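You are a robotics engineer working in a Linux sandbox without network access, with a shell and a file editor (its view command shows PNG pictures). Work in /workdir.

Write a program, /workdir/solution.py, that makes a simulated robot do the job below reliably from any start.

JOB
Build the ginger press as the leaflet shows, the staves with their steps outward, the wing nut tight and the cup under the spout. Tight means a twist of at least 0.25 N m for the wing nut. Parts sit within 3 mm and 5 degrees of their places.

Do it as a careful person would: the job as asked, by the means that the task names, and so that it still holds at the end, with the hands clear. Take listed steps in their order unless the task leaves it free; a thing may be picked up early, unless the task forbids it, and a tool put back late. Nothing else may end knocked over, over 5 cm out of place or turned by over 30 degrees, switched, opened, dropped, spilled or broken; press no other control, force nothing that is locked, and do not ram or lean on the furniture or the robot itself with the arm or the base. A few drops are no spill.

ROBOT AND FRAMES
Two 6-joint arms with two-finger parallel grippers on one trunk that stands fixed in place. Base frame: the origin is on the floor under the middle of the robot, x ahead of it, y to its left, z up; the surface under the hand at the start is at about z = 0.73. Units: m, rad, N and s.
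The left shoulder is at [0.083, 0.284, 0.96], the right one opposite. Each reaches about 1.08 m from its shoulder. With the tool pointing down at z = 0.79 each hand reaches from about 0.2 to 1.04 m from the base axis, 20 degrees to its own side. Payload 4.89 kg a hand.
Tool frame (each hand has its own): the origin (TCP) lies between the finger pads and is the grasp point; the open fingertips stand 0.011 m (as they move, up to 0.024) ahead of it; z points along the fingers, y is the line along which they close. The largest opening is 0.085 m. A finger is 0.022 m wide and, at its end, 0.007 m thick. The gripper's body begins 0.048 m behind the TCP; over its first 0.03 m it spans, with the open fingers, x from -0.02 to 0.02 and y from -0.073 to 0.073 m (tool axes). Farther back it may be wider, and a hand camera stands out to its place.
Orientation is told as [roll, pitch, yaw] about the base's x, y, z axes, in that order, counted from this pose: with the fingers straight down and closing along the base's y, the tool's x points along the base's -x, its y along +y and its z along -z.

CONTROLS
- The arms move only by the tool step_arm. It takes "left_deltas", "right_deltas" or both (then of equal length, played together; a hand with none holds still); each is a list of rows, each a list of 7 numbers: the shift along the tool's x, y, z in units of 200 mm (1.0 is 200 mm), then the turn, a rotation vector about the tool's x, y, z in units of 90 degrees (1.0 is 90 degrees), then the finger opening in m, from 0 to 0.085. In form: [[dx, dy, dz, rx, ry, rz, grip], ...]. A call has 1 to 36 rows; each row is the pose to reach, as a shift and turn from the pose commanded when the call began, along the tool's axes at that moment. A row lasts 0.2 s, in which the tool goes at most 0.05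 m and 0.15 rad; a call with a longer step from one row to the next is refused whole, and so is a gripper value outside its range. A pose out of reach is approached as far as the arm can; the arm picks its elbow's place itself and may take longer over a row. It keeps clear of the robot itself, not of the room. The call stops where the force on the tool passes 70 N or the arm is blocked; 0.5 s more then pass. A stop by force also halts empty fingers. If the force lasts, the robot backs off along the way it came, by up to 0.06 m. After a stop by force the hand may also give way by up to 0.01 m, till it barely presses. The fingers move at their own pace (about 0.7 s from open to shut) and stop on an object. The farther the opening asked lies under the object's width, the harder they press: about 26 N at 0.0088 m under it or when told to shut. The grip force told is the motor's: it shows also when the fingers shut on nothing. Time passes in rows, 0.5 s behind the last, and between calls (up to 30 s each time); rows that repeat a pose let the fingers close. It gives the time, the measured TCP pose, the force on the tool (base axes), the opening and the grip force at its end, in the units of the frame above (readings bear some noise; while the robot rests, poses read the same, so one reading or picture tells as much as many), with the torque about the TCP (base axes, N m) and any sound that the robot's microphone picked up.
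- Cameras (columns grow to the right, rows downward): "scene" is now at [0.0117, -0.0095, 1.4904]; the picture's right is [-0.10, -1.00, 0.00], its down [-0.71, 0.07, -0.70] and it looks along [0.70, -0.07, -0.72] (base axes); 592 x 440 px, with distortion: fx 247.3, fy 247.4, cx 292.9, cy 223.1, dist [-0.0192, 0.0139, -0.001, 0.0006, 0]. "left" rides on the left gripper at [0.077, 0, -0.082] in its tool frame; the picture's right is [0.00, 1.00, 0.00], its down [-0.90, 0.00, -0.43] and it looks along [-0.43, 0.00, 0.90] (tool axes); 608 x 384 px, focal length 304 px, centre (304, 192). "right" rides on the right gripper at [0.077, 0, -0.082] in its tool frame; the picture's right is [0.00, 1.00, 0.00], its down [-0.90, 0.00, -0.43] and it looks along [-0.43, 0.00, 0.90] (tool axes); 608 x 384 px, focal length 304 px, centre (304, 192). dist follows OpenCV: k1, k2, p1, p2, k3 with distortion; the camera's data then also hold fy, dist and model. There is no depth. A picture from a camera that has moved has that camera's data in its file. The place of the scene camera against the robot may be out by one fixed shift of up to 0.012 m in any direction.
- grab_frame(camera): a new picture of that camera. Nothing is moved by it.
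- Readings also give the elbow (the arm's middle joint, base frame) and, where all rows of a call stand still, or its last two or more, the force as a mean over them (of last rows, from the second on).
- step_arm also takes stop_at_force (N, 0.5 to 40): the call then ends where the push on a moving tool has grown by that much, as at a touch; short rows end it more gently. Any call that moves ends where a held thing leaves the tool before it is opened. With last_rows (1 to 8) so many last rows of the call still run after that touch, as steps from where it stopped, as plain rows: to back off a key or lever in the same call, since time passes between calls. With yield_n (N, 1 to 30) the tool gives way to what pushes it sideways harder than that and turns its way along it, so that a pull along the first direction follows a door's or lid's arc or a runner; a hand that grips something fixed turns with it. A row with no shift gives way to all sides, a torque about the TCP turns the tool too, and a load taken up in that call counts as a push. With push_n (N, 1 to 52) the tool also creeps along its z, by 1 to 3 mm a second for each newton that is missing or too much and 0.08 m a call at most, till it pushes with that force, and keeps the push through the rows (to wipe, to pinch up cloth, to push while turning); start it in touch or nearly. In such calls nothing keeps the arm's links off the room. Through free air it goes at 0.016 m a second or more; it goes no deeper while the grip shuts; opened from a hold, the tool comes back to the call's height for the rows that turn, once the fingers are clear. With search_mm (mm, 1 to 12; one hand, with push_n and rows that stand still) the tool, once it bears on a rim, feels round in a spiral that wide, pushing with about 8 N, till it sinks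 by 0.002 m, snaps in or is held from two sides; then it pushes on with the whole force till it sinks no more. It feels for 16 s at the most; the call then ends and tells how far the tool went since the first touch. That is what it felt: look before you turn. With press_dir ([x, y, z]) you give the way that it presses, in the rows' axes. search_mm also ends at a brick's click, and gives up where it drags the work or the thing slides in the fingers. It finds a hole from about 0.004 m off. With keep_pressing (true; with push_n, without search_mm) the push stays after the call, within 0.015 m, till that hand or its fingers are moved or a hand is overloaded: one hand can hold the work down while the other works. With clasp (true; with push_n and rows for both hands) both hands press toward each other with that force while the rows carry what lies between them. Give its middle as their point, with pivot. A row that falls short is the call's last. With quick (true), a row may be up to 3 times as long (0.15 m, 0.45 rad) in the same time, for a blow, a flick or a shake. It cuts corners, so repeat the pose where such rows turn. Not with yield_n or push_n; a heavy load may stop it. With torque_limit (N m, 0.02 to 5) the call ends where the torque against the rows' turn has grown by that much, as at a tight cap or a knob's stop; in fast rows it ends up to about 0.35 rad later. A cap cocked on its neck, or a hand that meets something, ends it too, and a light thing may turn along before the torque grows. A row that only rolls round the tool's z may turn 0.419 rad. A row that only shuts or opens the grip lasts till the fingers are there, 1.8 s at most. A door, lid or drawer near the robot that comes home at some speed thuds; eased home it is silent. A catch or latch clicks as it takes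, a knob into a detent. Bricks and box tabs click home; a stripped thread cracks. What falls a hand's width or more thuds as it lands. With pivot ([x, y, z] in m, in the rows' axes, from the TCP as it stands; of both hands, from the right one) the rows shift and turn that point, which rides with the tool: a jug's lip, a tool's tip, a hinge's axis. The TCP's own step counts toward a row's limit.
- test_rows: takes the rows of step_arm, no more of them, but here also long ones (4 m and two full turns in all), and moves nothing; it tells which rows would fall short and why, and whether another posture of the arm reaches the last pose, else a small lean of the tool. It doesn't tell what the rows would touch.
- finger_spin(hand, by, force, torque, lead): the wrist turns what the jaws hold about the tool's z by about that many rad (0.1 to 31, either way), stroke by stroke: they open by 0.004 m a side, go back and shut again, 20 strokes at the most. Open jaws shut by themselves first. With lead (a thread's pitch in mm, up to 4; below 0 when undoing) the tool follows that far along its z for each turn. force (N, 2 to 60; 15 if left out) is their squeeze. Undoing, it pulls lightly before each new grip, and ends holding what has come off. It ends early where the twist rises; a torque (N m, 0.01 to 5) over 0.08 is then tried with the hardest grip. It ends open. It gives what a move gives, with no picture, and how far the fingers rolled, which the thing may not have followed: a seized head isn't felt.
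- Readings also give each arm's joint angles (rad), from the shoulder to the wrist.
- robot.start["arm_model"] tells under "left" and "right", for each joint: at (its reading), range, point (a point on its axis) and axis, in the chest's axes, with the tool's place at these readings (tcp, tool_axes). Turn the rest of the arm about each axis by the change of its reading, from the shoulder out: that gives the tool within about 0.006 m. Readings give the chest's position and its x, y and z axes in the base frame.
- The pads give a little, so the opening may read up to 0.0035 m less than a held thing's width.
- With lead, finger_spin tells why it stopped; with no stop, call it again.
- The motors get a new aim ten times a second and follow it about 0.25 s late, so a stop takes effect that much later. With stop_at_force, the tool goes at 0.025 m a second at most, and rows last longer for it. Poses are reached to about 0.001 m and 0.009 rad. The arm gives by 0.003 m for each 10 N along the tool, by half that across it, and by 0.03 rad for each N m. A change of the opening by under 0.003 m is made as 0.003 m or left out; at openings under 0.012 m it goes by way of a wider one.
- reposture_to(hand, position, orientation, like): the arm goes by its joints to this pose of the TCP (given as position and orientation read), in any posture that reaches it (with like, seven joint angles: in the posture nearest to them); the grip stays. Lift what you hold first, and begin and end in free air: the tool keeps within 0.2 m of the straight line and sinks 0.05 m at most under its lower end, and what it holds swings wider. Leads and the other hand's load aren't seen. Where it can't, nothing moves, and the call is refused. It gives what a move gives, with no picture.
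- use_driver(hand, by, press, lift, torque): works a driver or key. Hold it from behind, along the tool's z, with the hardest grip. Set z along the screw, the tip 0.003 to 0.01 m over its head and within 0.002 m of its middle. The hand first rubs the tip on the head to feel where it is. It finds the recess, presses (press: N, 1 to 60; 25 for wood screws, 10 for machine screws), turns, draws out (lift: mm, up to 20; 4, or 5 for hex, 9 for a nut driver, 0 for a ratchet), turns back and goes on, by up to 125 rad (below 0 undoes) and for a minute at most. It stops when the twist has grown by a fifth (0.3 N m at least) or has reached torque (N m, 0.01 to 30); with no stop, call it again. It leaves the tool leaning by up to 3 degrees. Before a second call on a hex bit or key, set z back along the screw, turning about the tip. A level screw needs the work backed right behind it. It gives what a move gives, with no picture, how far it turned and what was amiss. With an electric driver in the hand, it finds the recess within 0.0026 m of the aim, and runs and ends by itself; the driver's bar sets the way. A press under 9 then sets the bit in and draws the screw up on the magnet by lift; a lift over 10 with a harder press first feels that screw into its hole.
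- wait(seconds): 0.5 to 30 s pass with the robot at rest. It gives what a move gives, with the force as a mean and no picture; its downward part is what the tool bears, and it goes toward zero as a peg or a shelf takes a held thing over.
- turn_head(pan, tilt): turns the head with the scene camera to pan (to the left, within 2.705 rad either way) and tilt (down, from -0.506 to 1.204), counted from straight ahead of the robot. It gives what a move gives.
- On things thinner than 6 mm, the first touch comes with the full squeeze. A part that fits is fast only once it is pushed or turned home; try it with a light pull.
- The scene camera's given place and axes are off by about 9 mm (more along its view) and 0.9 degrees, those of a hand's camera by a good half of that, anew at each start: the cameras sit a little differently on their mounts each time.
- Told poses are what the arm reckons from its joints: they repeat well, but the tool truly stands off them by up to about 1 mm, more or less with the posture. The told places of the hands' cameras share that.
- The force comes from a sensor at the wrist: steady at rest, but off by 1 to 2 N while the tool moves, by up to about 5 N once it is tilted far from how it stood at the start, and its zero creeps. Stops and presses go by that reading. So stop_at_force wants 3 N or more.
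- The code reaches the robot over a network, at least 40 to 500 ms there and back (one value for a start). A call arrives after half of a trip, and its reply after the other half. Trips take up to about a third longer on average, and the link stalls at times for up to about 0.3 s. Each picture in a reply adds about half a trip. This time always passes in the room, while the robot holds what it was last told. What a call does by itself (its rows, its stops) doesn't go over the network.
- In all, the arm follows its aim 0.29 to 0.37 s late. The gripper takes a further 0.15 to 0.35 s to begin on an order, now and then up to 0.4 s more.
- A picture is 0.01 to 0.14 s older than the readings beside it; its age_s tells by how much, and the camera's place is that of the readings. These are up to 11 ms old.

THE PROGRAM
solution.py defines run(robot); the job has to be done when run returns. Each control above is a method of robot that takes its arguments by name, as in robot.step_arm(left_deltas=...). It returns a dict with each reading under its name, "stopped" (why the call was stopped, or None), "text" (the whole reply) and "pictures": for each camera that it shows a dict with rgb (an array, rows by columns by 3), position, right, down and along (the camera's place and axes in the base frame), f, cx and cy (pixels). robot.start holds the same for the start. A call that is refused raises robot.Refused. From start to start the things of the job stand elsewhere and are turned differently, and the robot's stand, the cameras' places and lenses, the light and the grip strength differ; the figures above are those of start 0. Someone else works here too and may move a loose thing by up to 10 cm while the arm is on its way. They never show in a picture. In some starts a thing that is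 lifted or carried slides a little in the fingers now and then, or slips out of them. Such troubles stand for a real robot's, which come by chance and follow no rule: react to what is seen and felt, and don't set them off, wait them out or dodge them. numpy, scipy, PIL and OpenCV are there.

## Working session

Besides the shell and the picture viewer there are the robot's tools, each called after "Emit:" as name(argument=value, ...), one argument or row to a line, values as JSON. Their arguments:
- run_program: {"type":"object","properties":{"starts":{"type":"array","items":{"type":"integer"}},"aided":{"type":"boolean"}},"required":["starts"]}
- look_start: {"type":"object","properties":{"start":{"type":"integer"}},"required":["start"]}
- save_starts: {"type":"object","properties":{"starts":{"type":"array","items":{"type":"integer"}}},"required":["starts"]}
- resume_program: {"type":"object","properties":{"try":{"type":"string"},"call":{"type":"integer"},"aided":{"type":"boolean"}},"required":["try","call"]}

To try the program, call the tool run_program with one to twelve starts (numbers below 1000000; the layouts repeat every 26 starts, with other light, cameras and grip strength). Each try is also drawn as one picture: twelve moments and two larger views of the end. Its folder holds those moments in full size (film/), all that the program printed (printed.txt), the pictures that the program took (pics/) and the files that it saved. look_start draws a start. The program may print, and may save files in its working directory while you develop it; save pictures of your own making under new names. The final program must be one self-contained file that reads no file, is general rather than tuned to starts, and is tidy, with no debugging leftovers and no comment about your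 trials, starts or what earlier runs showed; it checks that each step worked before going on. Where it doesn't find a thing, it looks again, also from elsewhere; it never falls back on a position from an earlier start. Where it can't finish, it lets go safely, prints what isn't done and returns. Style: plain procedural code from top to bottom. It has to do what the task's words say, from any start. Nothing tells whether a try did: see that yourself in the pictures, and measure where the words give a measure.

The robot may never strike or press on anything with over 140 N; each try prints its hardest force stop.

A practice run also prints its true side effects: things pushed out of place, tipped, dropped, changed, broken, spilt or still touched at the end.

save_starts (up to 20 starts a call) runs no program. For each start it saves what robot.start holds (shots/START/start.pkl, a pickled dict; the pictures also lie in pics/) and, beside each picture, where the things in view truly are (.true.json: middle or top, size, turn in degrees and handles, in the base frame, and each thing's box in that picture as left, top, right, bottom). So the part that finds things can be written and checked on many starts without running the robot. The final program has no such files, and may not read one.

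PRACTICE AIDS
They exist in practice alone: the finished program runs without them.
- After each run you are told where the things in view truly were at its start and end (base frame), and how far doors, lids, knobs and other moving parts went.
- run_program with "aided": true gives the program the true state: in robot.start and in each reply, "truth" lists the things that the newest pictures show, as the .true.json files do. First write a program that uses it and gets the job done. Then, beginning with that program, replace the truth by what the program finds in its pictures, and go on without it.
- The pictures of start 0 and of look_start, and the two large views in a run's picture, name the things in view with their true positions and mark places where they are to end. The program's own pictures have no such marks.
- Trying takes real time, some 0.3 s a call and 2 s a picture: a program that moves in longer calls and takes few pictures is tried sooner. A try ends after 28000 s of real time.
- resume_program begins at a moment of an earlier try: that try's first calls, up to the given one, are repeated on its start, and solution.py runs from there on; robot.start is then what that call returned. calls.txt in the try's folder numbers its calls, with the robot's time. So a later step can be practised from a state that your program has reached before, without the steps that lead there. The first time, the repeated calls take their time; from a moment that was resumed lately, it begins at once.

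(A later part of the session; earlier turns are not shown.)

```bash
cd /workdir && wc -l src/p*.py dev/*.py
```

```text
   200 src/p1_geom.py
   120 src/p2a_arm.py
   129 src/p2b_parts.py
   173 src/p3_fit.py
   200 src/p4_move.py
   187 src/p5_press.py
   380 src/p6_see.py
   284 src/p7_plan.py
   302 src/p8a_handle.py
   124 src/p8b_nut.py
   104 src/p9_run.py
    59 dev/base0.py
    22 dev/c1.py
    13 dev/crop.py
    43 dev/dbg.py
     7 dev/e_nut.py
    10 dev/e_strip.py
    20 dev/e_survey.py
    22 dev/exp_common.py
    15 dev/g1.py
    45 dev/lib.py
    53 dev/m1.py
    79 dev/m2.py
    40 dev/m3.py
    13 dev/m4.py
    19 dev/m5.py
    31 dev/m6.py
    24 dev/m7.py
    21 dev/m8.py
    23 dev/m9.py
    29 dev/mkresume.py
    73 dev/mock.py
    10 dev/resume.py
    18 dev/s1.py
    13 dev/show.py
    16 dev/sum.py
    12 dev/t1.py
    13 dev/t10.py
    27 dev/t11.py
    10 dev/t12.py
    11 dev/t13.py
     9 dev/t14.py
    13 dev/t15.py
    12 dev/t16.py
     8 dev/t17.py
    10 dev/t18.py
    26 dev/t19.py
     9 dev/t2.py
    12 dev/t20.py
    22 dev/t21.py
    15 dev/t22.py
     6 dev/t23.py
     9 dev/t3.py
    25 dev/t4.py
     9 dev/t6.py
     3 dev/t7.py
    31 dev/t8.py
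     7 dev/t9.py
    19 dev/v.py
  3239 total
```

```bash
cd /workdir && cat src/p1_geom.py src/p2a_arm.py src/p2b_parts.py
```

```text
"""Builds the ginger press: pucks, staves, hoops, plate, block, washer, wing nut, cup.

Parts are found by fitting their solid models to the hand cameras' pictures. Poses are 4x4 matrices in the base frame.
"""
from functools import lru_cache
from itertools import product

import cv2
import numpy as np
from scipy import ndimage
from scipy.spatial.transform import Rotation

UP = np.array([0.0, 0.0, 1.0])
DEG = np.pi / 180


# ---------------------------------------------------------------- poses

def frame(position=(0, 0, 0), turn=(0, 0, 0)):
    """A pose from a position and a rotation vector."""
    pose = np.eye(4)
    pose[:3, :3] = Rotation.from_rotvec(np.asarray(turn, float)).as_matrix()
    pose[:3, 3] = position
    return pose


def flat(x, y, z, yaw=0.0):
    return frame((x, y, z), (0, 0, yaw))


def inverse(pose):
    out = np.eye(4)
    out[:3, :3] = pose[:3, :3].T
    out[:3, 3] = -pose[:3, :3].T @ pose[:3, 3]
    return out


def carry(pose, points):
    return np.asarray(points, float) @ pose[:3, :3].T + pose[:3, 3]


def shifted(pose, shift):
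    out = pose.copy()
    out[:3, 3] += shift
    return out


def nudged(pose, step):
    """The pose shifted by step[:3] and turned about its own origin by step[3:], in base axes."""
    out = shifted(pose, step[:3])
    out[:3, :3] = Rotation.from_rotvec(np.asarray(step[3:], float)).as_matrix() @ pose[:3, :3]
    return out


def difference(goal, pose):
    """The step that nudges pose to goal."""
    turn = Rotation.from_matrix(goal[:3, :3] @ pose[:3, :3].T).as_rotvec()
    return np.r_[goal[:3, 3] - pose[:3, 3], turn]


def yaw_of(pose):
    return np.arctan2(pose[1, 0], pose[0, 0])


def tilt_of(pose):
    return np.arccos(np.clip(pose[2, 2], -1, 1))


def wrap(angle, period=2 * np.pi):
    return (angle + period / 2) % period - period / 2


def unit(vectors):
    return vectors / (np.linalg.norm(vectors, axis=-1, keepdims=True) + 1e-12)


def norm(vector):
    return float(np.linalg.norm(vector))


def dot(first, second):
    return (first * second).sum(-1)


# ---------------------------------------------------------------- solids

def circle(radius, x=0.0, y=0.0, sides=32):
    angles = np.arange(sides) * 2 * np.pi / sides
    radius = radius * (1 + (np.pi / sides) ** 2 / 3)
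    return np.c_[x + radius * np.cos(angles), y + radius * np.sin(angles)]


def rectangle(x0, x1, y0, y1):
    return np.array([[x0, y0], [x1, y0], [x1, y1], [x0, y1]], float)


def prism(outline, z0, z1, hole=None, pose=np.eye(4), step=0.0015, sharp=True):
    """A convex outline drawn up from z0 to z1, with an optional convex hole.

    It holds its bounding planes, and points along its edges: each row is a point, its tangent, the normals of the
    two faces that meet there and whether the edge is sharp.
    """
    planes, edges = [], []
    for inner, corners in enumerate([outline] if hole is None else [outline, hole]):
        corners = np.c_[np.asarray(corners, float), np.zeros(len(corners))]
        if np.cross(corners[1] - corners[0], corners[2] - corners[1])[2] < 0:
            corners = corners[::-1]
        sides = np.roll(corners, -1, 0) - corners
        normals = unit(np.cross(sides, UP))
        bounds = np.c_[normals, dot(normals, corners)]
        bounds = bounds if inner else np.vstack([bounds, [0, 0, 1, z1], [0, 0, -1, -z0]])
        turned = bounds[:, :3] @ pose[:3, :3].T
        planes.append(np.c_[turned, bounds[:, 3] + turned @ pose[:3, 3]])
        for k, (corner, side, normal) in enumerate(zip(corners, sides, normals)):
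            count = max(1, round(norm(side) / step))
            for share in (np.arange(count) + 0.5) / count:
                for z, face in ((z0, -UP), (z1, UP)):
                    edges.append([*(corner + share * side + z * UP), *side / norm(side), *face,
                                  *(-normal if inner else normal), sharp or inner])
            count = 0 if inner else max(1, round((z1 - z0) / step))
            for share in (np.arange(count) + 0.5) / max(count, 1):
                edges.append([*(corner + (z0 + share * (z1 - z0)) * UP), *UP, *normals[k - 1], *normal,
                              normal @ normals[k - 1] < 0.9])
    edges = np.array(edges, float)
    edges[:, :12] = (edges[:, :12].reshape(-1, 3) @ pose[:3, :3].T).reshape(-1, 12)
    edges[:, :3] += pose[:3, 3]
    return dict(planes=planes, edges=edges)


def box(x0, x1, y0, y1, z0, z1, **options):
    return prism(rectangle(x0, x1, y0, y1), z0, z1, **options)


def gap(solids, points):
    """A lower bound of each point's distance to the solids; below zero inside."""
    nearest = np.full(len(points), np.inf)
    for solid in solids:
        depth = [(points @ bounds[:, :3].T - bounds[:, 3]).max(1) for bounds in solid["planes"]]
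        nearest = np.minimum(nearest, depth[0] if len(depth) == 1 else np.maximum(depth[0], -depth[1]))
    return nearest


def body(*solids):
    """Joins solids into a model: its outer edges, a thinned-out cloud of points and the box and ball round it."""
    edges = np.vstack([solid["edges"] for solid in solids])
    points = edges[np.unique(np.round(edges[:, :3] / 0.002), axis=0, return_index=True)[1], :3]
    beside = 0.0001 * (edges[:, 6:9] - edges[:, 9:12])
    outer = np.minimum(gap(solids, edges[:, :3] + beside), gap(solids, edges[:, :3] - beside)) > 0
    low, high = edges[:, :3].min(0), edges[:, :3].max(0)
    return dict(solids=solids, edges=edges[outer], points=points, low=low, high=high,
                middle=(low + high) / 2, radius=np.linalg.norm(points - (low + high) / 2, axis=1).max())


def thing(model, pose):
    return dict(model=model, pose=pose)


def middle_of(item):
    return carry(item["pose"], item["model"]["middle"])


def first_hit(things, eye, rays, grow=0.0):
    """For each ray from eye, the multiple of it at which it enters one of the things; infinite where it enters none.

    What lies within 0.03 m of the eye is the camera's own bracket and doesn't count.
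    """
    nearest = np.full(len(rays), np.inf)
    directions = unit(rays)
    least = 0.03 / (dot(rays, directions) + 1e-12)
    for item in things:
        offset, radius = middle_of(item) - eye, item["model"]["radius"] + 2 * abs(grow) + 0.001
        rows = np.flatnonzero(offset @ offset - np.maximum(directions @ offset, 0) ** 2 < radius ** 2)
        own_eye, own_rays = carry(inverse(item["pose"]), eye), rays[rows] @ item["pose"][:3, :3]
        for solid in item["model"]["solids"] if len(rows) else ():
            spans = []
            for bounds, sign in zip(solid["planes"], (1, -1)):
                slope = own_rays @ bounds[:, :3].T
                slope[np.abs(slope) < 1e-12] = 1e-12
                reach = (bounds[:, 3] + sign * grow - bounds[:, :3] @ own_eye) / slope
                spans.append((np.where(slope < 0, reach, -np.inf).max(1), np.where(slope > 0, reach, np.inf).min(1)))
            enter, leave = spans[0]
            if len(spans) > 1:
                enter = np.where((spans[1][0] <= enter) & (enter <= spans[1][1]), spans[1][1], enter)
            nearest[rows] = np.minimum(nearest[rows], np.where((enter < leave) & (enter > least[rows]), enter, np.inf))
    return nearest


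def distance(item, things, limit):
    """A lower bound of the distance between a thing and the nearest of other things, or limit if that is less."""
    middle = middle_of(item)
    for other in things:
        if norm(middle_of(other) - middle) > item["model"]["radius"] + other["model"]["radius"] + limit:
            continue
        for cloud, target in ((item, other), (other, item)):
            points = carry(inverse(target["pose"]) @ cloud["pose"], cloud["model"]["points"])
            margin = max(limit, 0)
            points = points[np.all((points > target["model"]["low"] - margin) & (points < target["model"]["high"] + margin), 1)]
            if len(points):
                limit = min(limit, gap(target["model"]["solids"], points).min())
    return limit


# ---------------------------------------------------------------- the robot

HANDS = {"left": 1, "right": -1}
OTHER = {"left": "right", "right": "left"}
POINTING_DOWN = np.diag([-1.0, 1.0, -1.0])
FULL_OPENING = 0.085
UPPER_ARM, FOREARM, WRIST_LINK, WRIST_OFFSET, HAND_LENGTH = 0.425, 0.392, 0.1, 0.134, 0.242
ROLL_LIMIT = 2.95
CAMERA_AT = np.array([0.077, 0.0, -0.082])
CAMERA_TILT = 25.55 * DEG
CAMERA_ALONG = np.array([-np.sin(CAMERA_TILT), 0.0, np.cos(CAMERA_TILT)])


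def shoulder(hand):
    return np.array([0.06, 0.42 * HANDS[hand], 0.96])


def bearing(hand, point):
    return np.arctan2(point[1] - shoulder(hand)[1], point[0] - shoulder(hand)[0])


def posture(hand, poses):
    """The arm at one or many tool poses: its spare reach, the wrist's roll and the places and axes of its links."""
    axis = poses[..., :3, 2]
    wrist = poses[..., :3, 3] - HAND_LENGTH * axis - shoulder(hand)
    offset = np.minimum(1, WRIST_OFFSET / np.hypot(wrist[..., 0], wrist[..., 1]))
    heading = np.arctan2(wrist[..., 1], wrist[..., 0]) + HANDS[hand] * np.arcsin(offset)
    ahead = np.stack([np.cos(heading), np.sin(heading), 0 * heading], -1)
    link = unit(dot(axis, ahead)[..., None] * UP - axis[..., 2:] * ahead)
    side = np.cross(link, axis)
    knuckle = wrist - WRIST_LINK * link
    forearm_end = dot(knuckle, ahead)[..., None] * ahead + knuckle[..., 2:] * UP
    return dict(spare=UPPER_ARM + FOREARM - np.linalg.norm(forearm_end, axis=-1), ahead=ahead, link=link, side=side,
                wrist=wrist, knuckle=knuckle, forearm_end=forearm_end,
                roll=np.arctan2(-dot(poses[..., :3, 0], side), -dot(poses[..., :3, 0], link)))


def reachable(hand, poses, spare=0.004):
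    arm = posture(hand, poses)
    return (arm["spare"] > spare) & (arm["spare"] < 0.55) & (np.abs(arm["roll"]) < ROLL_LIMIT)


def arm_balls(hand, pose):
    """Centres and radii of balls that cover the wrist and the forearm."""
    arm = posture(hand, pose)
    end = arm["forearm_end"]
    along = min(UPPER_ARM, (UPPER_ARM ** 2 - FOREARM ** 2 + norm(end) ** 2) / (2 * norm(end)))
    rise = unit(end) @ arm["ahead"] * UP - unit(end)[2] * arm["ahead"]
    elbow = along * unit(end) + np.sqrt(UPPER_ARM ** 2 - along ** 2) * rise
    links = [(arm["wrist"] + 0.09 * pose[:3, 2], arm["wrist"] - 0.025 * pose[:3, 2], 5, 0.046),
             (arm["wrist"], arm["knuckle"] - 0.025 * arm["link"], 5, 0.046),
             (arm["knuckle"], end + 0.025 * unit(end - arm["knuckle"]), 6, 0.048), (end, elbow, 12, 0.052)]
    centres = np.vstack([np.linspace(first, last, count) for first, last, count, _ in links]) + shoulder(hand)
    return centres, np.concatenate([np.full(count, radius) for _, _, count, radius in links])


def fingertip(width):
    """How far the fingertips stand ahead of the TCP at this opening."""
    return np.sqrt(0.0571 ** 2 - (width / 2 - 0.0055) ** 2) - 0.0325


@lru_cache(maxsize=None)
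def gripper(millimetres):
    """The gripper with its camera at this opening, as a body in the tool's frame."""
    inner, tip = millimetres / 2000, fingertip(millimetres / 1000)
    finger = [(0.011, rectangle(inner, inner + 0.007, tip - 0.037, tip)),
              (0.011, [(inner + 0.002, tip - 0.006), (inner + 0.0115, tip - 0.006), (inner + 0.028, tip - 0.042),
                       (inner + 0.002, tip - 0.042)]),
              (0.0135, [(inner + 0.004, tip - 0.035), (inner + 0.024, tip - 0.035), (inner + 0.033, tip - 0.043),
                        (inner + 0.033, tip - 0.053), (inner + 0.004, tip - 0.053)]),
              (0.0135, [(inner + 0.02, tip - 0.046), (inner + 0.033, tip - 0.046),
                        (0.064 + 0.2 * inner, -0.058 - 0.5 * inner), (0.064 + 0.2 * inner, -0.092), (0.03, -0.092)]),
              (0.0195, [(inner + 0.001, tip - 0.037), (inner + 0.014, tip - 0.037), (inner + 0.014, tip - 0.05),
                        (0.02, -0.088), (0.006, -0.088)])]
    across = np.eye(4)[:, [1, 2, 0, 3]]
    fingers = [prism(np.multiply(outline, (side, 1)), -half, half, pose=across, step=0.003)
               for half, outline in finger for side in (1, -1)]
    return body(*fingers, box(-0.02, 0.02, -0.022, 0.022, -0.1, -0.048, step=0.01),
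                prism(circle(0.04, sides=12), -0.16, -0.08, step=0.01),
                box(0.062, 0.1, -0.023, 0.023, -0.12, -0.084, step=0.01),
                box(-0.057, 0.07, -0.02, 0.02, -0.135, -0.084, step=0.01))


def hand_at(pose, opening):
    return thing(gripper(round(opening * 1000)), pose)


def leaning(position, yaw, lean=0.0):
    """A tool pose turned by yaw, its fingers pointing lean away from straight down and from the camera's side."""
    pose = flat(*position, yaw) @ frame(turn=(0, -lean, 0))
    pose[:3, :3] = pose[:3, :3] @ POINTING_DOWN
    return pose


def looking(target, heading, slant, roll, distance):
    """The tool pose whose camera looks at target along heading, slant away from straight down."""
    pose = leaning(target, heading, slant - CAMERA_TILT) @ frame(turn=roll * CAMERA_ALONG)
    return pose @ frame(-CAMERA_AT - distance * CAMERA_ALONG)


def between(hand, start, goal, stride, swing):
    """Poses from start to goal on a straight line, with the wrist rolling the way that its joint allows."""
    rolls = [posture(hand, pose)["roll"] for pose in (start, goal)]
    step = difference(goal, start)
    if abs(rolls[1] - rolls[0]) < 1.0:
        count = int(max(norm(step[:3]) / stride, norm(step[3:]) / swing)) + 1
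        return [nudged(start, step * k / count) for k in range(1, count + 1)]
    count = int(max(norm(step[:3]) / stride, (abs(rolls[1] - rolls[0]) + 2 * norm(step[:3])
                                              + 2 * norm(goal[:3, 2] - start[:3, 2])) / swing)) + 1
    poses = []
    for share in np.arange(1, count + 1) / count:
        pose = shifted(start, step[:3] * share)
        pose[:3, 2] = unit(start[:3, 2] * (1 - share) + goal[:3, 2] * share)
        arm, roll = posture(hand, pose), rolls[0] + (rolls[1] - rolls[0]) * share
        pose[:3, 0] = -np.cos(roll) * arm["link"] - np.sin(roll) * arm["side"]
        pose[:3, 1] = np.cross(pose[:3, 2], pose[:3, 0])
        poses.append(pose)
    return poses


# ---------------------------------------------------------------- the press and its parts

# The press's frame lies at the middle of the slotted disc's top, with the spout along its -y.
TABLE_BELOW_DISC = 0.080
SLOT_CIRCLE, SLOT_DEPTH, DISC_RADIUS = 0.038, 0.014, 0.0505
SPINDLE_TOP, NUT_START, NUT_HOME = 0.1095, 0.1063, 0.0955
CUP_REST = np.array([0.0, -0.0995, -0.074])
SPINDLE = body(prism(circle(0.0057, sides=16), 0, SPINDLE_TOP))
PRESS = body(box(-0.07, 0.07, -0.135, 0.075, -0.08, -0.074, step=0.006),
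             prism(circle(0.034, sides=12), -0.074, -0.02, step=0.006),
             prism(circle(0.066), -0.02, -0.003, step=0.006), prism(circle(DISC_RADIUS), -0.003, 0, step=0.006),
             box(-0.012, 0.012, -0.087, -0.06, -0.018, -0.006, step=0.003),
             prism(circle(0.029, 0, CUP_REST[1], 16), -0.074, -0.0705, circle(0.0255, 0, CUP_REST[1], 16), step=0.006))
RACK = body(box(-0.052, 0.052, -0.108, 0.108, 0, 0.0195, step=0.003))
RACK_HOLES = [flat(x, 0.042 * row, 0.005) for x in (-0.0275, 0.0275) for row in range(-2, 3)]
RACK_COLOUR = (46, 22, 0.25)
LEAFLET = body(box(0, 0.003, -0.212, 0.212, 0, 0.298, pose=frame(turn=(0, 26 * DEG, 0)), step=0.006))
TABLE = body(box(-1, 1, -1.2, 1.2, -0.05, 0, step=3))


def ring(outer, inner, z0, z1, sharp=True):
    return prism(circle(outer), z0, z1, circle(inner, sides=16), step=0.002, sharp=sharp)


def stave(**options):
    return [box(-0.0055, 0.0055, -0.00825, 0.00825, 0, 0.058, **options),
            box(-0.0055, 0.0011, -0.00825, 0.00825, 0.058, 0.078, **options)]


def wing(side):
    outline = np.array([(0.010, 0.003), (0.0287, 0.012), (0.0285, 0.029), (0.019, 0.030), (0.010, 0.019)])
    return prism(outline * (side, 1), -0.0035, 0.0035, pose=frame(turn=(np.pi / 2, 0, 0)))


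def rests(model, *turns):
    """Ways to lie on a level top: the model turned by these (roll, pitch) angles in degrees, round its middle."""
    poses = []
    for turn in turns:
        pose = frame(turn=Rotation.from_euler("xy", turn, degrees=True).as_rotvec()) @ frame(-model["middle"])
        poses.append(shifted(pose, -UP * carry(pose, model["edges"][:, :3])[:, 2].min()))
    return poses


def kind(solids, colour, turns, grips, *ways):
    """A kind of part.

    colour: hue, its tolerance and the least saturation. turns: in how many turns about its axis it is the same
    (ROUND for any). grips: point, closing direction, width and cost of each place to hold it. ways: other ways to lie.
    """
    model = body(*solids)
    return dict(model=model, colour=colour, turns=turns, grips=grips, rests=rests(model, (0, 0), *ways))


def across(width, heights, x=0.0, y=0.0, axis=(0, 1, 0), cost=0.0):
    """Grips at several heights, the best first."""
    return [((x, y, z), axis, width, cost + 0.35 * rank) for rank, z in enumerate(heights)]


def off_centre(width, z, axis, offsets, cost):
    """Grips beside the part's axis, with which leaning fingers stay clear of the table when it lies on its side."""
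    return [((offset * axis[1], offset * axis[0], z), axis, width, cost + 150 * abs(offset)) for offset in offsets]


def hoop(outer, inner, ear):
    solids = [prism(circle(outer, sides=48), 0, 0.014, circle(inner, sides=48), step=0.003),
              box(outer - 0.002, ear, -0.0045, 0.0045, 0, 0.014), box(-ear, 0.002 - outer, -0.0045, 0.0045, 0, 0.014)]
    grips = across(0.009, (0.006, 0.009), ear - 0.004) + across(0.009, (0.006, 0.009), ear - 0.007)
    for angle in np.arange(30, 151, 15) * DEG:
        outward = np.array([np.cos(angle), np.sin(angle), 0])
        grips.append((outward * (outer + inner - 0.002) / 2 + 0.008 * UP, outward, 0.0067, 0.6))
    return kind(solids, None, 2, grips)


ROUND, ALONG_X = 24, (1, 0, 0)
STAVE_HEAD = (0.066, 0.069, 0.072, 0.075)
KINDS = {
    "puck": kind([ring(0.0262, 0.008, 0, 0.0198, False), ring(0.028, 0.009, 0.0022, 0.0176, False)], (75, 11, 0.2), ROUND,
                 across(0.0575, (0.008, 0.011)) + across(0.0575, (0.014,), cost=1.8), (90, 0)),
    "stave": kind(stave(), (54, 16, 0.24), 1,
                  across(0.0165, STAVE_HEAD, -0.0022) + across(0.0066, STAVE_HEAD, -0.0022, axis=ALONG_X)
                  + off_centre(0.0165, 0.042, (0, 1, 0), (0, 0.003, -0.003), 1.5)
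                  + off_centre(0.011, 0.042, ALONG_X, (0, 0.003, -0.003), 1.5)
                  + across(0.0165, (0.05, 0.034, 0.024, 0.01), cost=2.0) + across(0.011, (0.05, 0.034, 0.024, 0.01), axis=ALONG_X, cost=2.0)
                  + across(0.078, (0.039,), -0.001, axis=(0, 0, 1), cost=3.0), (90, 0), (-90, 0), (0, 90), (0, -90)),
    "wide hoop": hoop(0.0503, 0.0457, 0.067),
    "narrow hoop": hoop(0.0456, 0.0409, 0.062),
    "plate": kind([ring(0.0304, 0.0064, 0, 0.011), ring(0.017, 0.0064, 0.011, 0.0275)], (56, 12, 0.25), ROUND,
                  across(0.034, (0.019, 0.022, 0.0245)) + across(0.0608, (0.0055, 0.008), cost=0.5), (180, 0), (129, 0)),
    "block": kind([box(-0.025, 0.025, -0.014, 0.014, 0, 0.016, hole=circle(0.0065, sides=16))], (38, 14, 0.22), 2,
                  across(0.028, (0.007, 0.01, 0.012)) + across(0.05, (0.007, 0.01, 0.012), axis=ALONG_X, cost=0.3),
                  (90, 0), (0, 90)),
    "washer": kind([ring(0.014, 0.0066, 0, 0.011)], (67, 14, 0.3), ROUND, across(0.028, (0.0055, 0.007, 0.0085)), (90, 0)),
    "wing nut": kind([ring(0.012, 0.006, 0, 0.02), wing(1), wing(-1)], (2, 14, 0.45), 2,
                     across(0.024, (0.012, 0.015)) + across(0.0574, (0.019, 0.023), axis=ALONG_X, cost=0.2)
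                     + off_centre(0.0574, 0.016, ALONG_X, (0.003, -0.003), 0.4)
                     + [((0, 0, 0.011), (0, 0, 1), 0.022, 1.5)], (90, 0), (180, 0)),
    "cup": kind([ring(0.024, 0.0215, 0.003, 0.044), prism(circle(0.024), 0, 0.003)], (-29, 16, 0.2), ROUND,
                across(0.048, (0.026, 0.033)), (90, 0), (180, 0)),
}


def part(name, pose):
    """A part's record. Its state is lost, loose, held, placed or fitted."""
    return dict(name=name, model=KINDS[name]["model"], pose=pose, state="loose")


@lru_cache(maxsize=None)
def filling(name):
    """Points spread through the part, counted from its middle."""
    model = KINDS[name]["model"]
    points = np.random.default_rng(0).uniform(model["low"], model["high"], (4000, 3))
    return points[gap(model["solids"], points) < 0][:250] - model["middle"]


@lru_cache(maxsize=None)
def lookalikes(name):
    """The different quarter turns about its middle after which the part fills much the same space."""
    model, swaps = KINDS[name]["model"], [np.eye(4)]

    def share(swap):
        return np.mean(gap(model["solids"], carry(swap, filling(name) + model["middle"])) < 0.0005)

    for turn in Rotation.create_group("O").as_rotvec():
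        swap = frame(model["middle"], turn) @ frame(-model["middle"])
        if share(swap) > 0.45 and all(share(inverse(other) @ swap) < 0.98 for other in swaps):
            swaps.append(swap)
    return swaps
```

```bash
cd /workdir && cat src/p3_fit.py src/p4_move.py
```

```text
# ---------------------------------------------------------------- fitting models to pictures

def camera_of(picture):
    camera = frame(picture["position"])
    camera[:3, :3] = Rotation.from_matrix(np.c_[picture["right"], picture["down"], picture["along"]]).as_matrix()
    return camera


def project(view, points):
    local = carry(inverse(view["camera"]), points)
    return local[:, :2] / np.maximum(local[:, 2:], 1e-3) * view["f"] + view["centre"]


def rays_through(view, pixels):
    pixels = np.atleast_2d(pixels)
    return np.c_[(pixels - view["centre"]) / view["f"], np.ones(len(pixels))] @ view["camera"][:3, :3].T


def on_level(view, pixels, z):
    """Where the pixels' rays meet the height z."""
    eye, rays = view["camera"][:3, 3], rays_through(view, pixels)
    return eye + rays * ((z - eye[2]) / np.minimum(rays[:, 2], -1e-3))[:, None]


def sample(image, pixels):
    grid = np.asarray(pixels, np.float32).reshape(len(pixels), -1, 2)
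    values = cv2.remap(image, grid[..., 0], grid[..., 1], cv2.INTER_LINEAR, borderMode=cv2.BORDER_REPLICATE)
    return values.reshape(np.shape(pixels)[:-1] + image.shape[2:])


def in_sight(view, points, blockers):
    """Which of the points lie in the picture with nothing in front of them."""
    eye, pixels = view["camera"][:3, 3], project(view, points)
    height, width = view["rgb"].shape[:2]
    inside = np.all((pixels > 5) & (pixels < [width - 6, height - 6]), axis=1)
    inside &= (points - eye) @ view["camera"][:3, 2] > 0.03
    return inside & (first_hit(view["hands"], eye, points - eye, 0.001) > 0.98) & (
        first_hit(blockers, eye, points - eye, 0.0005) > 0.985)


def picture_normals(view, points, tangents):
    along = unit(project(view, points + 1e-4 * tangents) - project(view, points))
    return np.c_[-along[:, 1], along[:, 0]]


def find_edges(image, pixels, normals, reach, falling=False):
    """The offset along each normal of the best edge within reach pixels, and a weight from 0 to 1 for its contrast."""
    offsets = np.arange(-round(2 * reach) - 3, round(2 * reach) + 4) / 2
    lines = pixels[:, None] + offsets[None, :, None] * normals[:, None]
    across = np.c_[-normals[:, 1], normals[:, 0]][:, None]
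    profile = sum(sample(image, lines + k * across) for k in (-1, 0, 1)).reshape(len(pixels), len(offsets), -1) / 3
    change, offsets = (profile[:, 2:] - profile[:, :-2]) / (profile.mean(1, keepdims=True) + 0.08), offsets[1:-1]
    slope = np.maximum(-change[..., 0], 0) if falling else np.sqrt((change ** 2).mean(2))
    best = 1 + np.argmax(slope[:, 1:-1] * np.exp(-0.5 * (offsets[1:-1] / reach) ** 2), axis=1)
    before, peak, after = (slope[np.arange(len(pixels)), best + k] for k in (-1, 0, 1))
    true_peak = (peak >= before) & (peak >= after)
    fine = 0.25 * (before - after) / np.minimum(before - 2 * peak + after, -1e-6)
    return offsets[best] + fine * true_peak, np.clip(peak / 0.1 - 0.5, 0, 1) * true_peak


def solve(misfit, weights, spread, start, scale):
    """Robust least squares: the parameters that make misfit small, with a prior of the given spread round zero."""
    x = np.array(start, float)
    errors = misfit(x)
    slopes = np.array([(misfit(x + 1e-6 * axis) - errors) / 1e-6 for axis in np.eye(len(x))]).T
    prior = np.diag((2 * scale / np.asarray(spread, float)) ** 2)
    for _ in range(6):
        errors = misfit(x)
        weighted = slopes.T * (weights / (1 + (errors / scale) ** 2))
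        x = x - np.linalg.solve(weighted @ slopes + prior, weighted @ errors + prior @ x)
    return x


def colour_mask(view, colour):
    """How much each pixel has this colour, from 0 to 1, with the greys of the picture taken as neutral."""
    if "hue" not in view:
        rgb = cv2.GaussianBlur(view["rgb"], (0, 0), 0.8)
        dull = (np.ptp(rgb, axis=2) < 0.3 * rgb.max(2)) & (rgb.max(2) > 0.5 * np.percentile(rgb, 80))
        rgb = rgb / np.median(rgb[dull] if dull.any() else rgb.reshape(-1, 3), 0)
        warm, yellow = rgb[..., 0] - rgb[..., 1], rgb[..., 1] - rgb[..., 2]
        view.update(hue=np.arctan2(yellow, warm) / DEG, saturation=np.hypot(warm, yellow) / (rgb.mean(2) + 0.25))
    hue, tolerance, least = colour
    return np.float32(np.clip((tolerance - np.abs(wrap(view["hue"] - hue, 360))) / 6 + 0.5, 0, 1)
                      * np.clip(2 * view["saturation"] / least - 1.2, 0, 1))


def visible_edges(view, item, blockers):
    """The thing's edge points in plain sight: their rows, pixels, normals in the picture and which lie on its outline.

    On the outline the normal points away from the thing.
    """
    edges, pose, eye = item["model"]["edges"], item["pose"], view["camera"][:3, 3]
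    towards = unit(carry(inverse(pose), eye) - edges[:, :3])
    first, second = dot(edges[:, 6:9], towards), dot(edges[:, 9:12], towards)
    rows = np.flatnonzero((first * second < 0) | ((np.minimum(first, second) > 0.12) & (edges[:, 12] > 0)))
    points = carry(pose, edges[rows, :3])
    seen = (first_hit([item], eye, points - eye, -0.0002) > 0.999) & in_sight(view, points, blockers)
    rows, points = rows[seen], points[seen]
    pixels, normals = project(view, points), picture_normals(view, points, edges[rows, 3:6] @ pose[:3, :3].T)
    behind, ahead = (np.isfinite(first_hit([item], eye, rays_through(view, pixels + way * normals))) for way in (-1.5, 1.5))
    normals[ahead & ~behind] *= -1
    return rows, pixels, normals, ahead != behind


def match_edges(view, item, reach, blockers, mask=None):
    """Pairs the thing's edge points with edges in the picture: the points, their targets, normals and weights.

    With a mask of the thing's colour only its outline is paired, with the mask's border.
    """
    rows, pixels, normals, outline = visible_edges(view, item, blockers)
    if mask is not None:
        rows, pixels, normals, outline = rows[outline], pixels[outline], normals[outline], outline[outline]
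    if not len(rows):
        return np.zeros((0, 3)), pixels, normals, np.zeros(0)
    offsets, weights = find_edges(view["light"] if mask is None else mask, pixels, normals, reach, mask is not None)
    return item["model"]["edges"][rows, :3], pixels + offsets[:, None] * normals, normals, weights * np.where(outline, 1, 0.6)


def fit_pose(views, item, blockers, spread, colour=None, axes=None, reaches=(7, 4, 2.5, 1.5)):
    """Fits the thing's pose to the pictures. Gives the thing at that pose and the share of its edges that were found.

    spread tells how far it may plausibly be shifted and turned, in the given axes (by default upright, at its middle).
    """
    axes = frame(middle_of(item)) if axes is None else axes
    inside = inverse(axes) @ item["pose"]
    masks = [colour and colour_mask(view, colour) for view in views]
    nearness = [max(1.0, 0.22 / norm(middle_of(item) - view["camera"][:3, 3])) for view in views]

    def posed(x):
        return dict(item, pose=axes @ frame(x[:3], x[3:]) @ inside)

    def misfit(x):
        pose = posed(x)["pose"]
        return np.concatenate([dot(project(view, carry(pose, points)) - targets, normals) / near
                               for view, near, (points, targets, normals, _) in zip(views, nearness, matches)])

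    x, share = np.zeros(6), 0.0
    for reach in reaches:
        matches = [match_edges(view, posed(x), reach * near, blockers, mask if reach > 3 else None)
                   for view, near, mask in zip(views, nearness, masks)]
        weights = np.concatenate([match[3] for match in matches])
        if len(weights) < 12:
            return item, 0.0
        x = solve(misfit, weights, spread, x, max(0.4, reach / 4))
        share = np.mean(np.minimum(weights / 0.6, 1) * (np.abs(misfit(x)) < 0.7))
    return posed(x), float(share)


def window(view, item, blockers, mask):
    """Rays round the thing's place, the mask's values there, and how far each ray gets before something else hides it."""
    eye, middle = view["camera"][:3, 3], middle_of(item)
    size = 1.3 * item["model"]["radius"] * view["f"] / max((middle - eye) @ view["camera"][:3, 2], 0.04)
    pixels = project(view, middle[None]) + size * np.mgrid[-1:1:36j, -1:1:36j].reshape(2, -1).T
    rays = rays_through(view, pixels)
    hidden = np.minimum(first_hit(view["hands"], eye, rays, 0.002), first_hit(blockers, eye, rays, 0.002))
    hidden[np.any((pixels < 0) | (pixels > np.array(mask.shape[::-1]) - 1), axis=1)] = 0
    return rays, sample(mask, pixels), hidden


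def overlap(view, item, rays, values, hidden):
    """How well the thing's outline and the coloured patch agree, from 0 to 1, and the share of the thing in sight."""
    depth = first_hit([item], view["camera"][:3, 3], rays)
    seen = depth < hidden + 0.003
    stray = values[np.isinf(depth) & np.isinf(hidden)].sum()
    return values[seen].sum() / (seen.sum() + stray + 1), seen.sum() / (np.isfinite(depth).sum() + 1)


def evidence(views, item, blockers, colour):
    """The overlap over several pictures, each counted by how much of the thing it shows."""
    scores = np.array([overlap(view, item, *window(view, item, blockers, colour_mask(view, colour))) for view in views])
    return float(scores[:, 0] @ scores[:, 1] ** 2 / ((scores[:, 1] ** 2).sum() + 0.05))


# ---------------------------------------------------------------- moving

class Setback(Exception):
    """A step went wrong in a way that a fresh look and another try may put right."""


class Unfinished(Exception):
    """The job can't be finished."""


def note(job, reply):
    """Takes the readings of a reply over."""
    job["reply"] = reply
    for hand in HANDS:
        pose = frame(reply[hand + "_position"] + job["offset"][hand])
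        pose[:3, :3] = Rotation.from_euler("xyz", reply[hand + "_orientation"]).as_matrix() @ POINTING_DOWN
        job["tool"][hand] = pose
        job["width"][hand] = reply[hand + "_grip_width"]
        lag = difference(pose, job["aim"].get(hand, pose))
        if hand not in job["aim"] or norm(lag[:3]) > 0.0025 or norm(lag[3:]) > 0.02:
            job["aim"][hand] = pose
    return reply


def check_loads(job):
    """Raises a setback if a part has slipped out of a hand."""
    for hand, item in job["load"].items():
        shut = job["width"][hand] < job["grip"][hand] + 0.0015
        if item is not None and ("left the tool" in (job["reply"]["stopped"] or "") or shut):
            job["load"][hand] = None
            item.update(state="lost", pose=job["tool"][hand] @ item["in hand"])
            raise Setback("the %s slipped out of the %s hand" % (item["name"], hand))


def play(job, hand, poses, **options):
    """Sends the poses as rows, in as few calls as it may. Returns why the arm stopped early, if it did."""
    poses = list(poses)
    while poses:
        start, rows = inverse(job["aim"][hand]), []
        for pose in poses[:36]:
            step = difference(start @ pose, np.eye(4))
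            if rows and norm(step[3:]) > 2.7:
                break
            rows.append([*(step[:3] / 0.2), *(step[3:] / (np.pi / 2)), job["grip"][hand]])
        reply = job["robot"].step_arm(**{hand + "_deltas": rows}, **options)
        job["aim"][hand], poses = poses[len(rows) - 1], poses[len(rows):]
        note(job, reply)
        if reply["stopped"]:
            job["aim"][hand] = job["tool"][hand]
        check_loads(job)
        if reply["stopped"]:
            return reply["stopped"]
    return None


def move(job, hand, goal, stride=0.02, swing=0.08, **options):
    """A straight move, at most stride metres and swing radians a row."""
    return play(job, hand, between(hand, job["aim"][hand], goal, stride, swing), **options)


def back_out(job, hand):
    """Draws the hand back from a narrow place along the way that it came."""
    while job["way out"][hand]:
        stopped = move(job, hand, job["way out"][hand][-1], stride=0.01)
        job["way out"][hand].pop()
        if stopped:
            raise Setback(stopped)


def set_grip(job, hand, opening):
    job["grip"][hand] = float(np.clip(opening, 0, FULL_OPENING))
    play(job, hand, [job["aim"][hand]] * 2)
    for _ in range(3):
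        before = job["width"][hand]
        note(job, job["robot"].wait(seconds=0.5))
        if abs(job["width"][hand] - before) < 0.0004:
            break
    return job["width"][hand]


def force_on(job, hand):
    return np.array(note(job, job["robot"].wait(seconds=0.5))[hand + "_mean force"])


def room(job, *without):
    """All known things that stand or lie somewhere, but for the given ones."""
    things = list(job["fixtures"].values()) + [part for part in job["parts"] if part["state"] not in ("lost", "held")]
    return [item for item in things if not any(item is other for other in without)]


def arm_is_clear(hand, pose, things, margin=0.006):
    centres, radii = arm_balls(hand, pose)
    for item in things:
        near = np.linalg.norm(centres - middle_of(item), axis=1) < radii + margin + item["model"]["radius"]
        if near.any():
            local = carry(inverse(item["pose"]), centres[near])
            if (gap(item["model"]["solids"], local) < radii[near] + margin).any():
                return False
    return True


def arms_are_apart(hand, pose, opening, other_pose, other_opening, margin=0.03):
    own, other = hand_at(pose, opening), hand_at(other_pose, other_opening)
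    (centres, radii), (other_centres, other_radii) = arm_balls(hand, pose), arm_balls(OTHER[hand], other_pose)
    if (np.linalg.norm(centres[:, None] - other_centres, axis=2) < radii[:, None] + other_radii + margin + 0.01).any():
        return False
    return (distance(own, [other], margin) >= margin and arm_is_clear(hand, pose, [other], margin)
            and arm_is_clear(OTHER[hand], other_pose, [own], margin))


def headroom(job, hand, pose, things, limit):
    """How far the hand and its load stay from the things at this pose, up to limit."""
    load = job["load"][hand]
    limit = distance(hand_at(pose, job["width"][hand]), things, limit)
    if load is not None:
        return distance(thing(load["model"], pose @ load["in hand"]), things, limit)
    if abs(job["grip"][hand] - job["width"][hand]) > 0.002:
        return distance(hand_at(pose, job["grip"][hand]), things, limit)
    return limit


def raised(hand, pose, z):
    """The pose lifted to the height z, and drawn toward the shoulder as far as the reach demands."""
    pose = shifted(pose, UP * max(0, z - pose[2, 3]))
    for _ in range(20):
        if posture(hand, pose)["spare"] < 0.012:
            pose = shifted(pose, -0.01 * posture(hand, pose)["ahead"])
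    return pose


def waypoint_choices(hand, start, goal):
    """Lists of waypoints between two poses, the shortest first."""
    top = max(start[2, 3], goal[2, 3])
    yield []
    yield [raised(hand, start, start[2, 3] + 0.055)]
    for z in (top, top + 0.04, top + 0.09, top + 0.16):
        yield from ([raised(hand, start, z)], [raised(hand, goal, z)], [raised(hand, start, z), raised(hand, goal, z)])
    drawn_back = [pose @ frame((0, 0, -0.05)) for pose in (start, goal)]
    for z in (0, top + 0.06, top + 0.14):
        middle = [raised(hand, pose, z) for pose in drawn_back]
        yield from ([middle[0]], [middle[1]], [drawn_back[0], *middle, drawn_back[1]])
    for z in (top + 0.05, top + 0.15):
        for x, y, yaw in ((0.66, 0.27, 0), (0.66, 0.27, 90), (0.66, 0.27, -90), (0.8, 0.48, 0), (0.55, 0.0, 0)):
            near = leaning((x, y * HANDS[hand], z), yaw * DEG)
            yield from ([near], [raised(hand, start, z), near, raised(hand, goal, z)])


def find_route(job, hand, goal):
    """The rows of a free way to goal, with as wide a berth as can be had; None if there is none."""
    start, other, things = job["aim"][hand], OTHER[hand], room(job)
    ends = [(pose[:3, 3], headroom(job, hand, pose, things, 0.03)) for pose in (start, goal)]

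    def apart(pose, berth):
        return arms_are_apart(hand, pose, job["width"][hand], job["tool"][other], job["width"][other], berth + 0.008)

    def free(pose, berth):
        need = min([berth] + [min(0.7 * spare, spare - 0.001) + 6 * berth * norm(pose[:3, 3] - at) for at, spare in ends])
        return (headroom(job, hand, pose, things, need) >= need and arm_is_clear(hand, pose, things, 0.0)
                and apart(pose, berth))

    for berth in (0.022, 0.007):
        for waypoints in waypoint_choices(hand, start, goal) if apart(goal, berth) else ():
            stops = [start] + waypoints + [goal]
            legs = [(first, last) for first, last in zip(stops, stops[1:]) if norm(difference(first, last)) > 1e-6]
            poses = [pose for leg in legs for pose in between(hand, *leg, 0.012, 0.06)] + [goal]
            if reachable(hand, np.array(poses), 0.001).all() and all(free(pose, berth) for pose in poses[2::6] + poses):
                return [pose for leg in legs for pose in between(hand, *leg, 0.035, 0.13)]
    return None


def parked(hand):
    return leaning((0.56, 0.5 * HANDS[hand], 1.02), 0.0)


def try_going(job, hand, goal):
    """Takes the hand to goal through free air. Tells whether there was a way."""
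    rows = find_route(job, hand, goal)
    stopped = rows and play(job, hand, rows)
    if stopped:
        raise Setback(stopped)
    return rows is not None


def go(job, hand, goal):
    """Takes the hand to goal through free air, after parking the other hand, or both, if need be."""
    for to_park in ([], [OTHER[hand]], [hand, OTHER[hand]]):
        for side in to_park:
            try_going(job, side, parked(side))
        if try_going(job, hand, goal):
            return
    raise Setback("no free way for the %s hand" % hand)


def make_room(job, hand, poses, opening):
    """Parks the other hand if it is near any of these poses of this hand."""
    other = OTHER[hand]
    if not all(arms_are_apart(hand, pose, opening, job["tool"][other], job["width"][other], 0.022) for pose in poses):
        go(job, other, parked(other))
```

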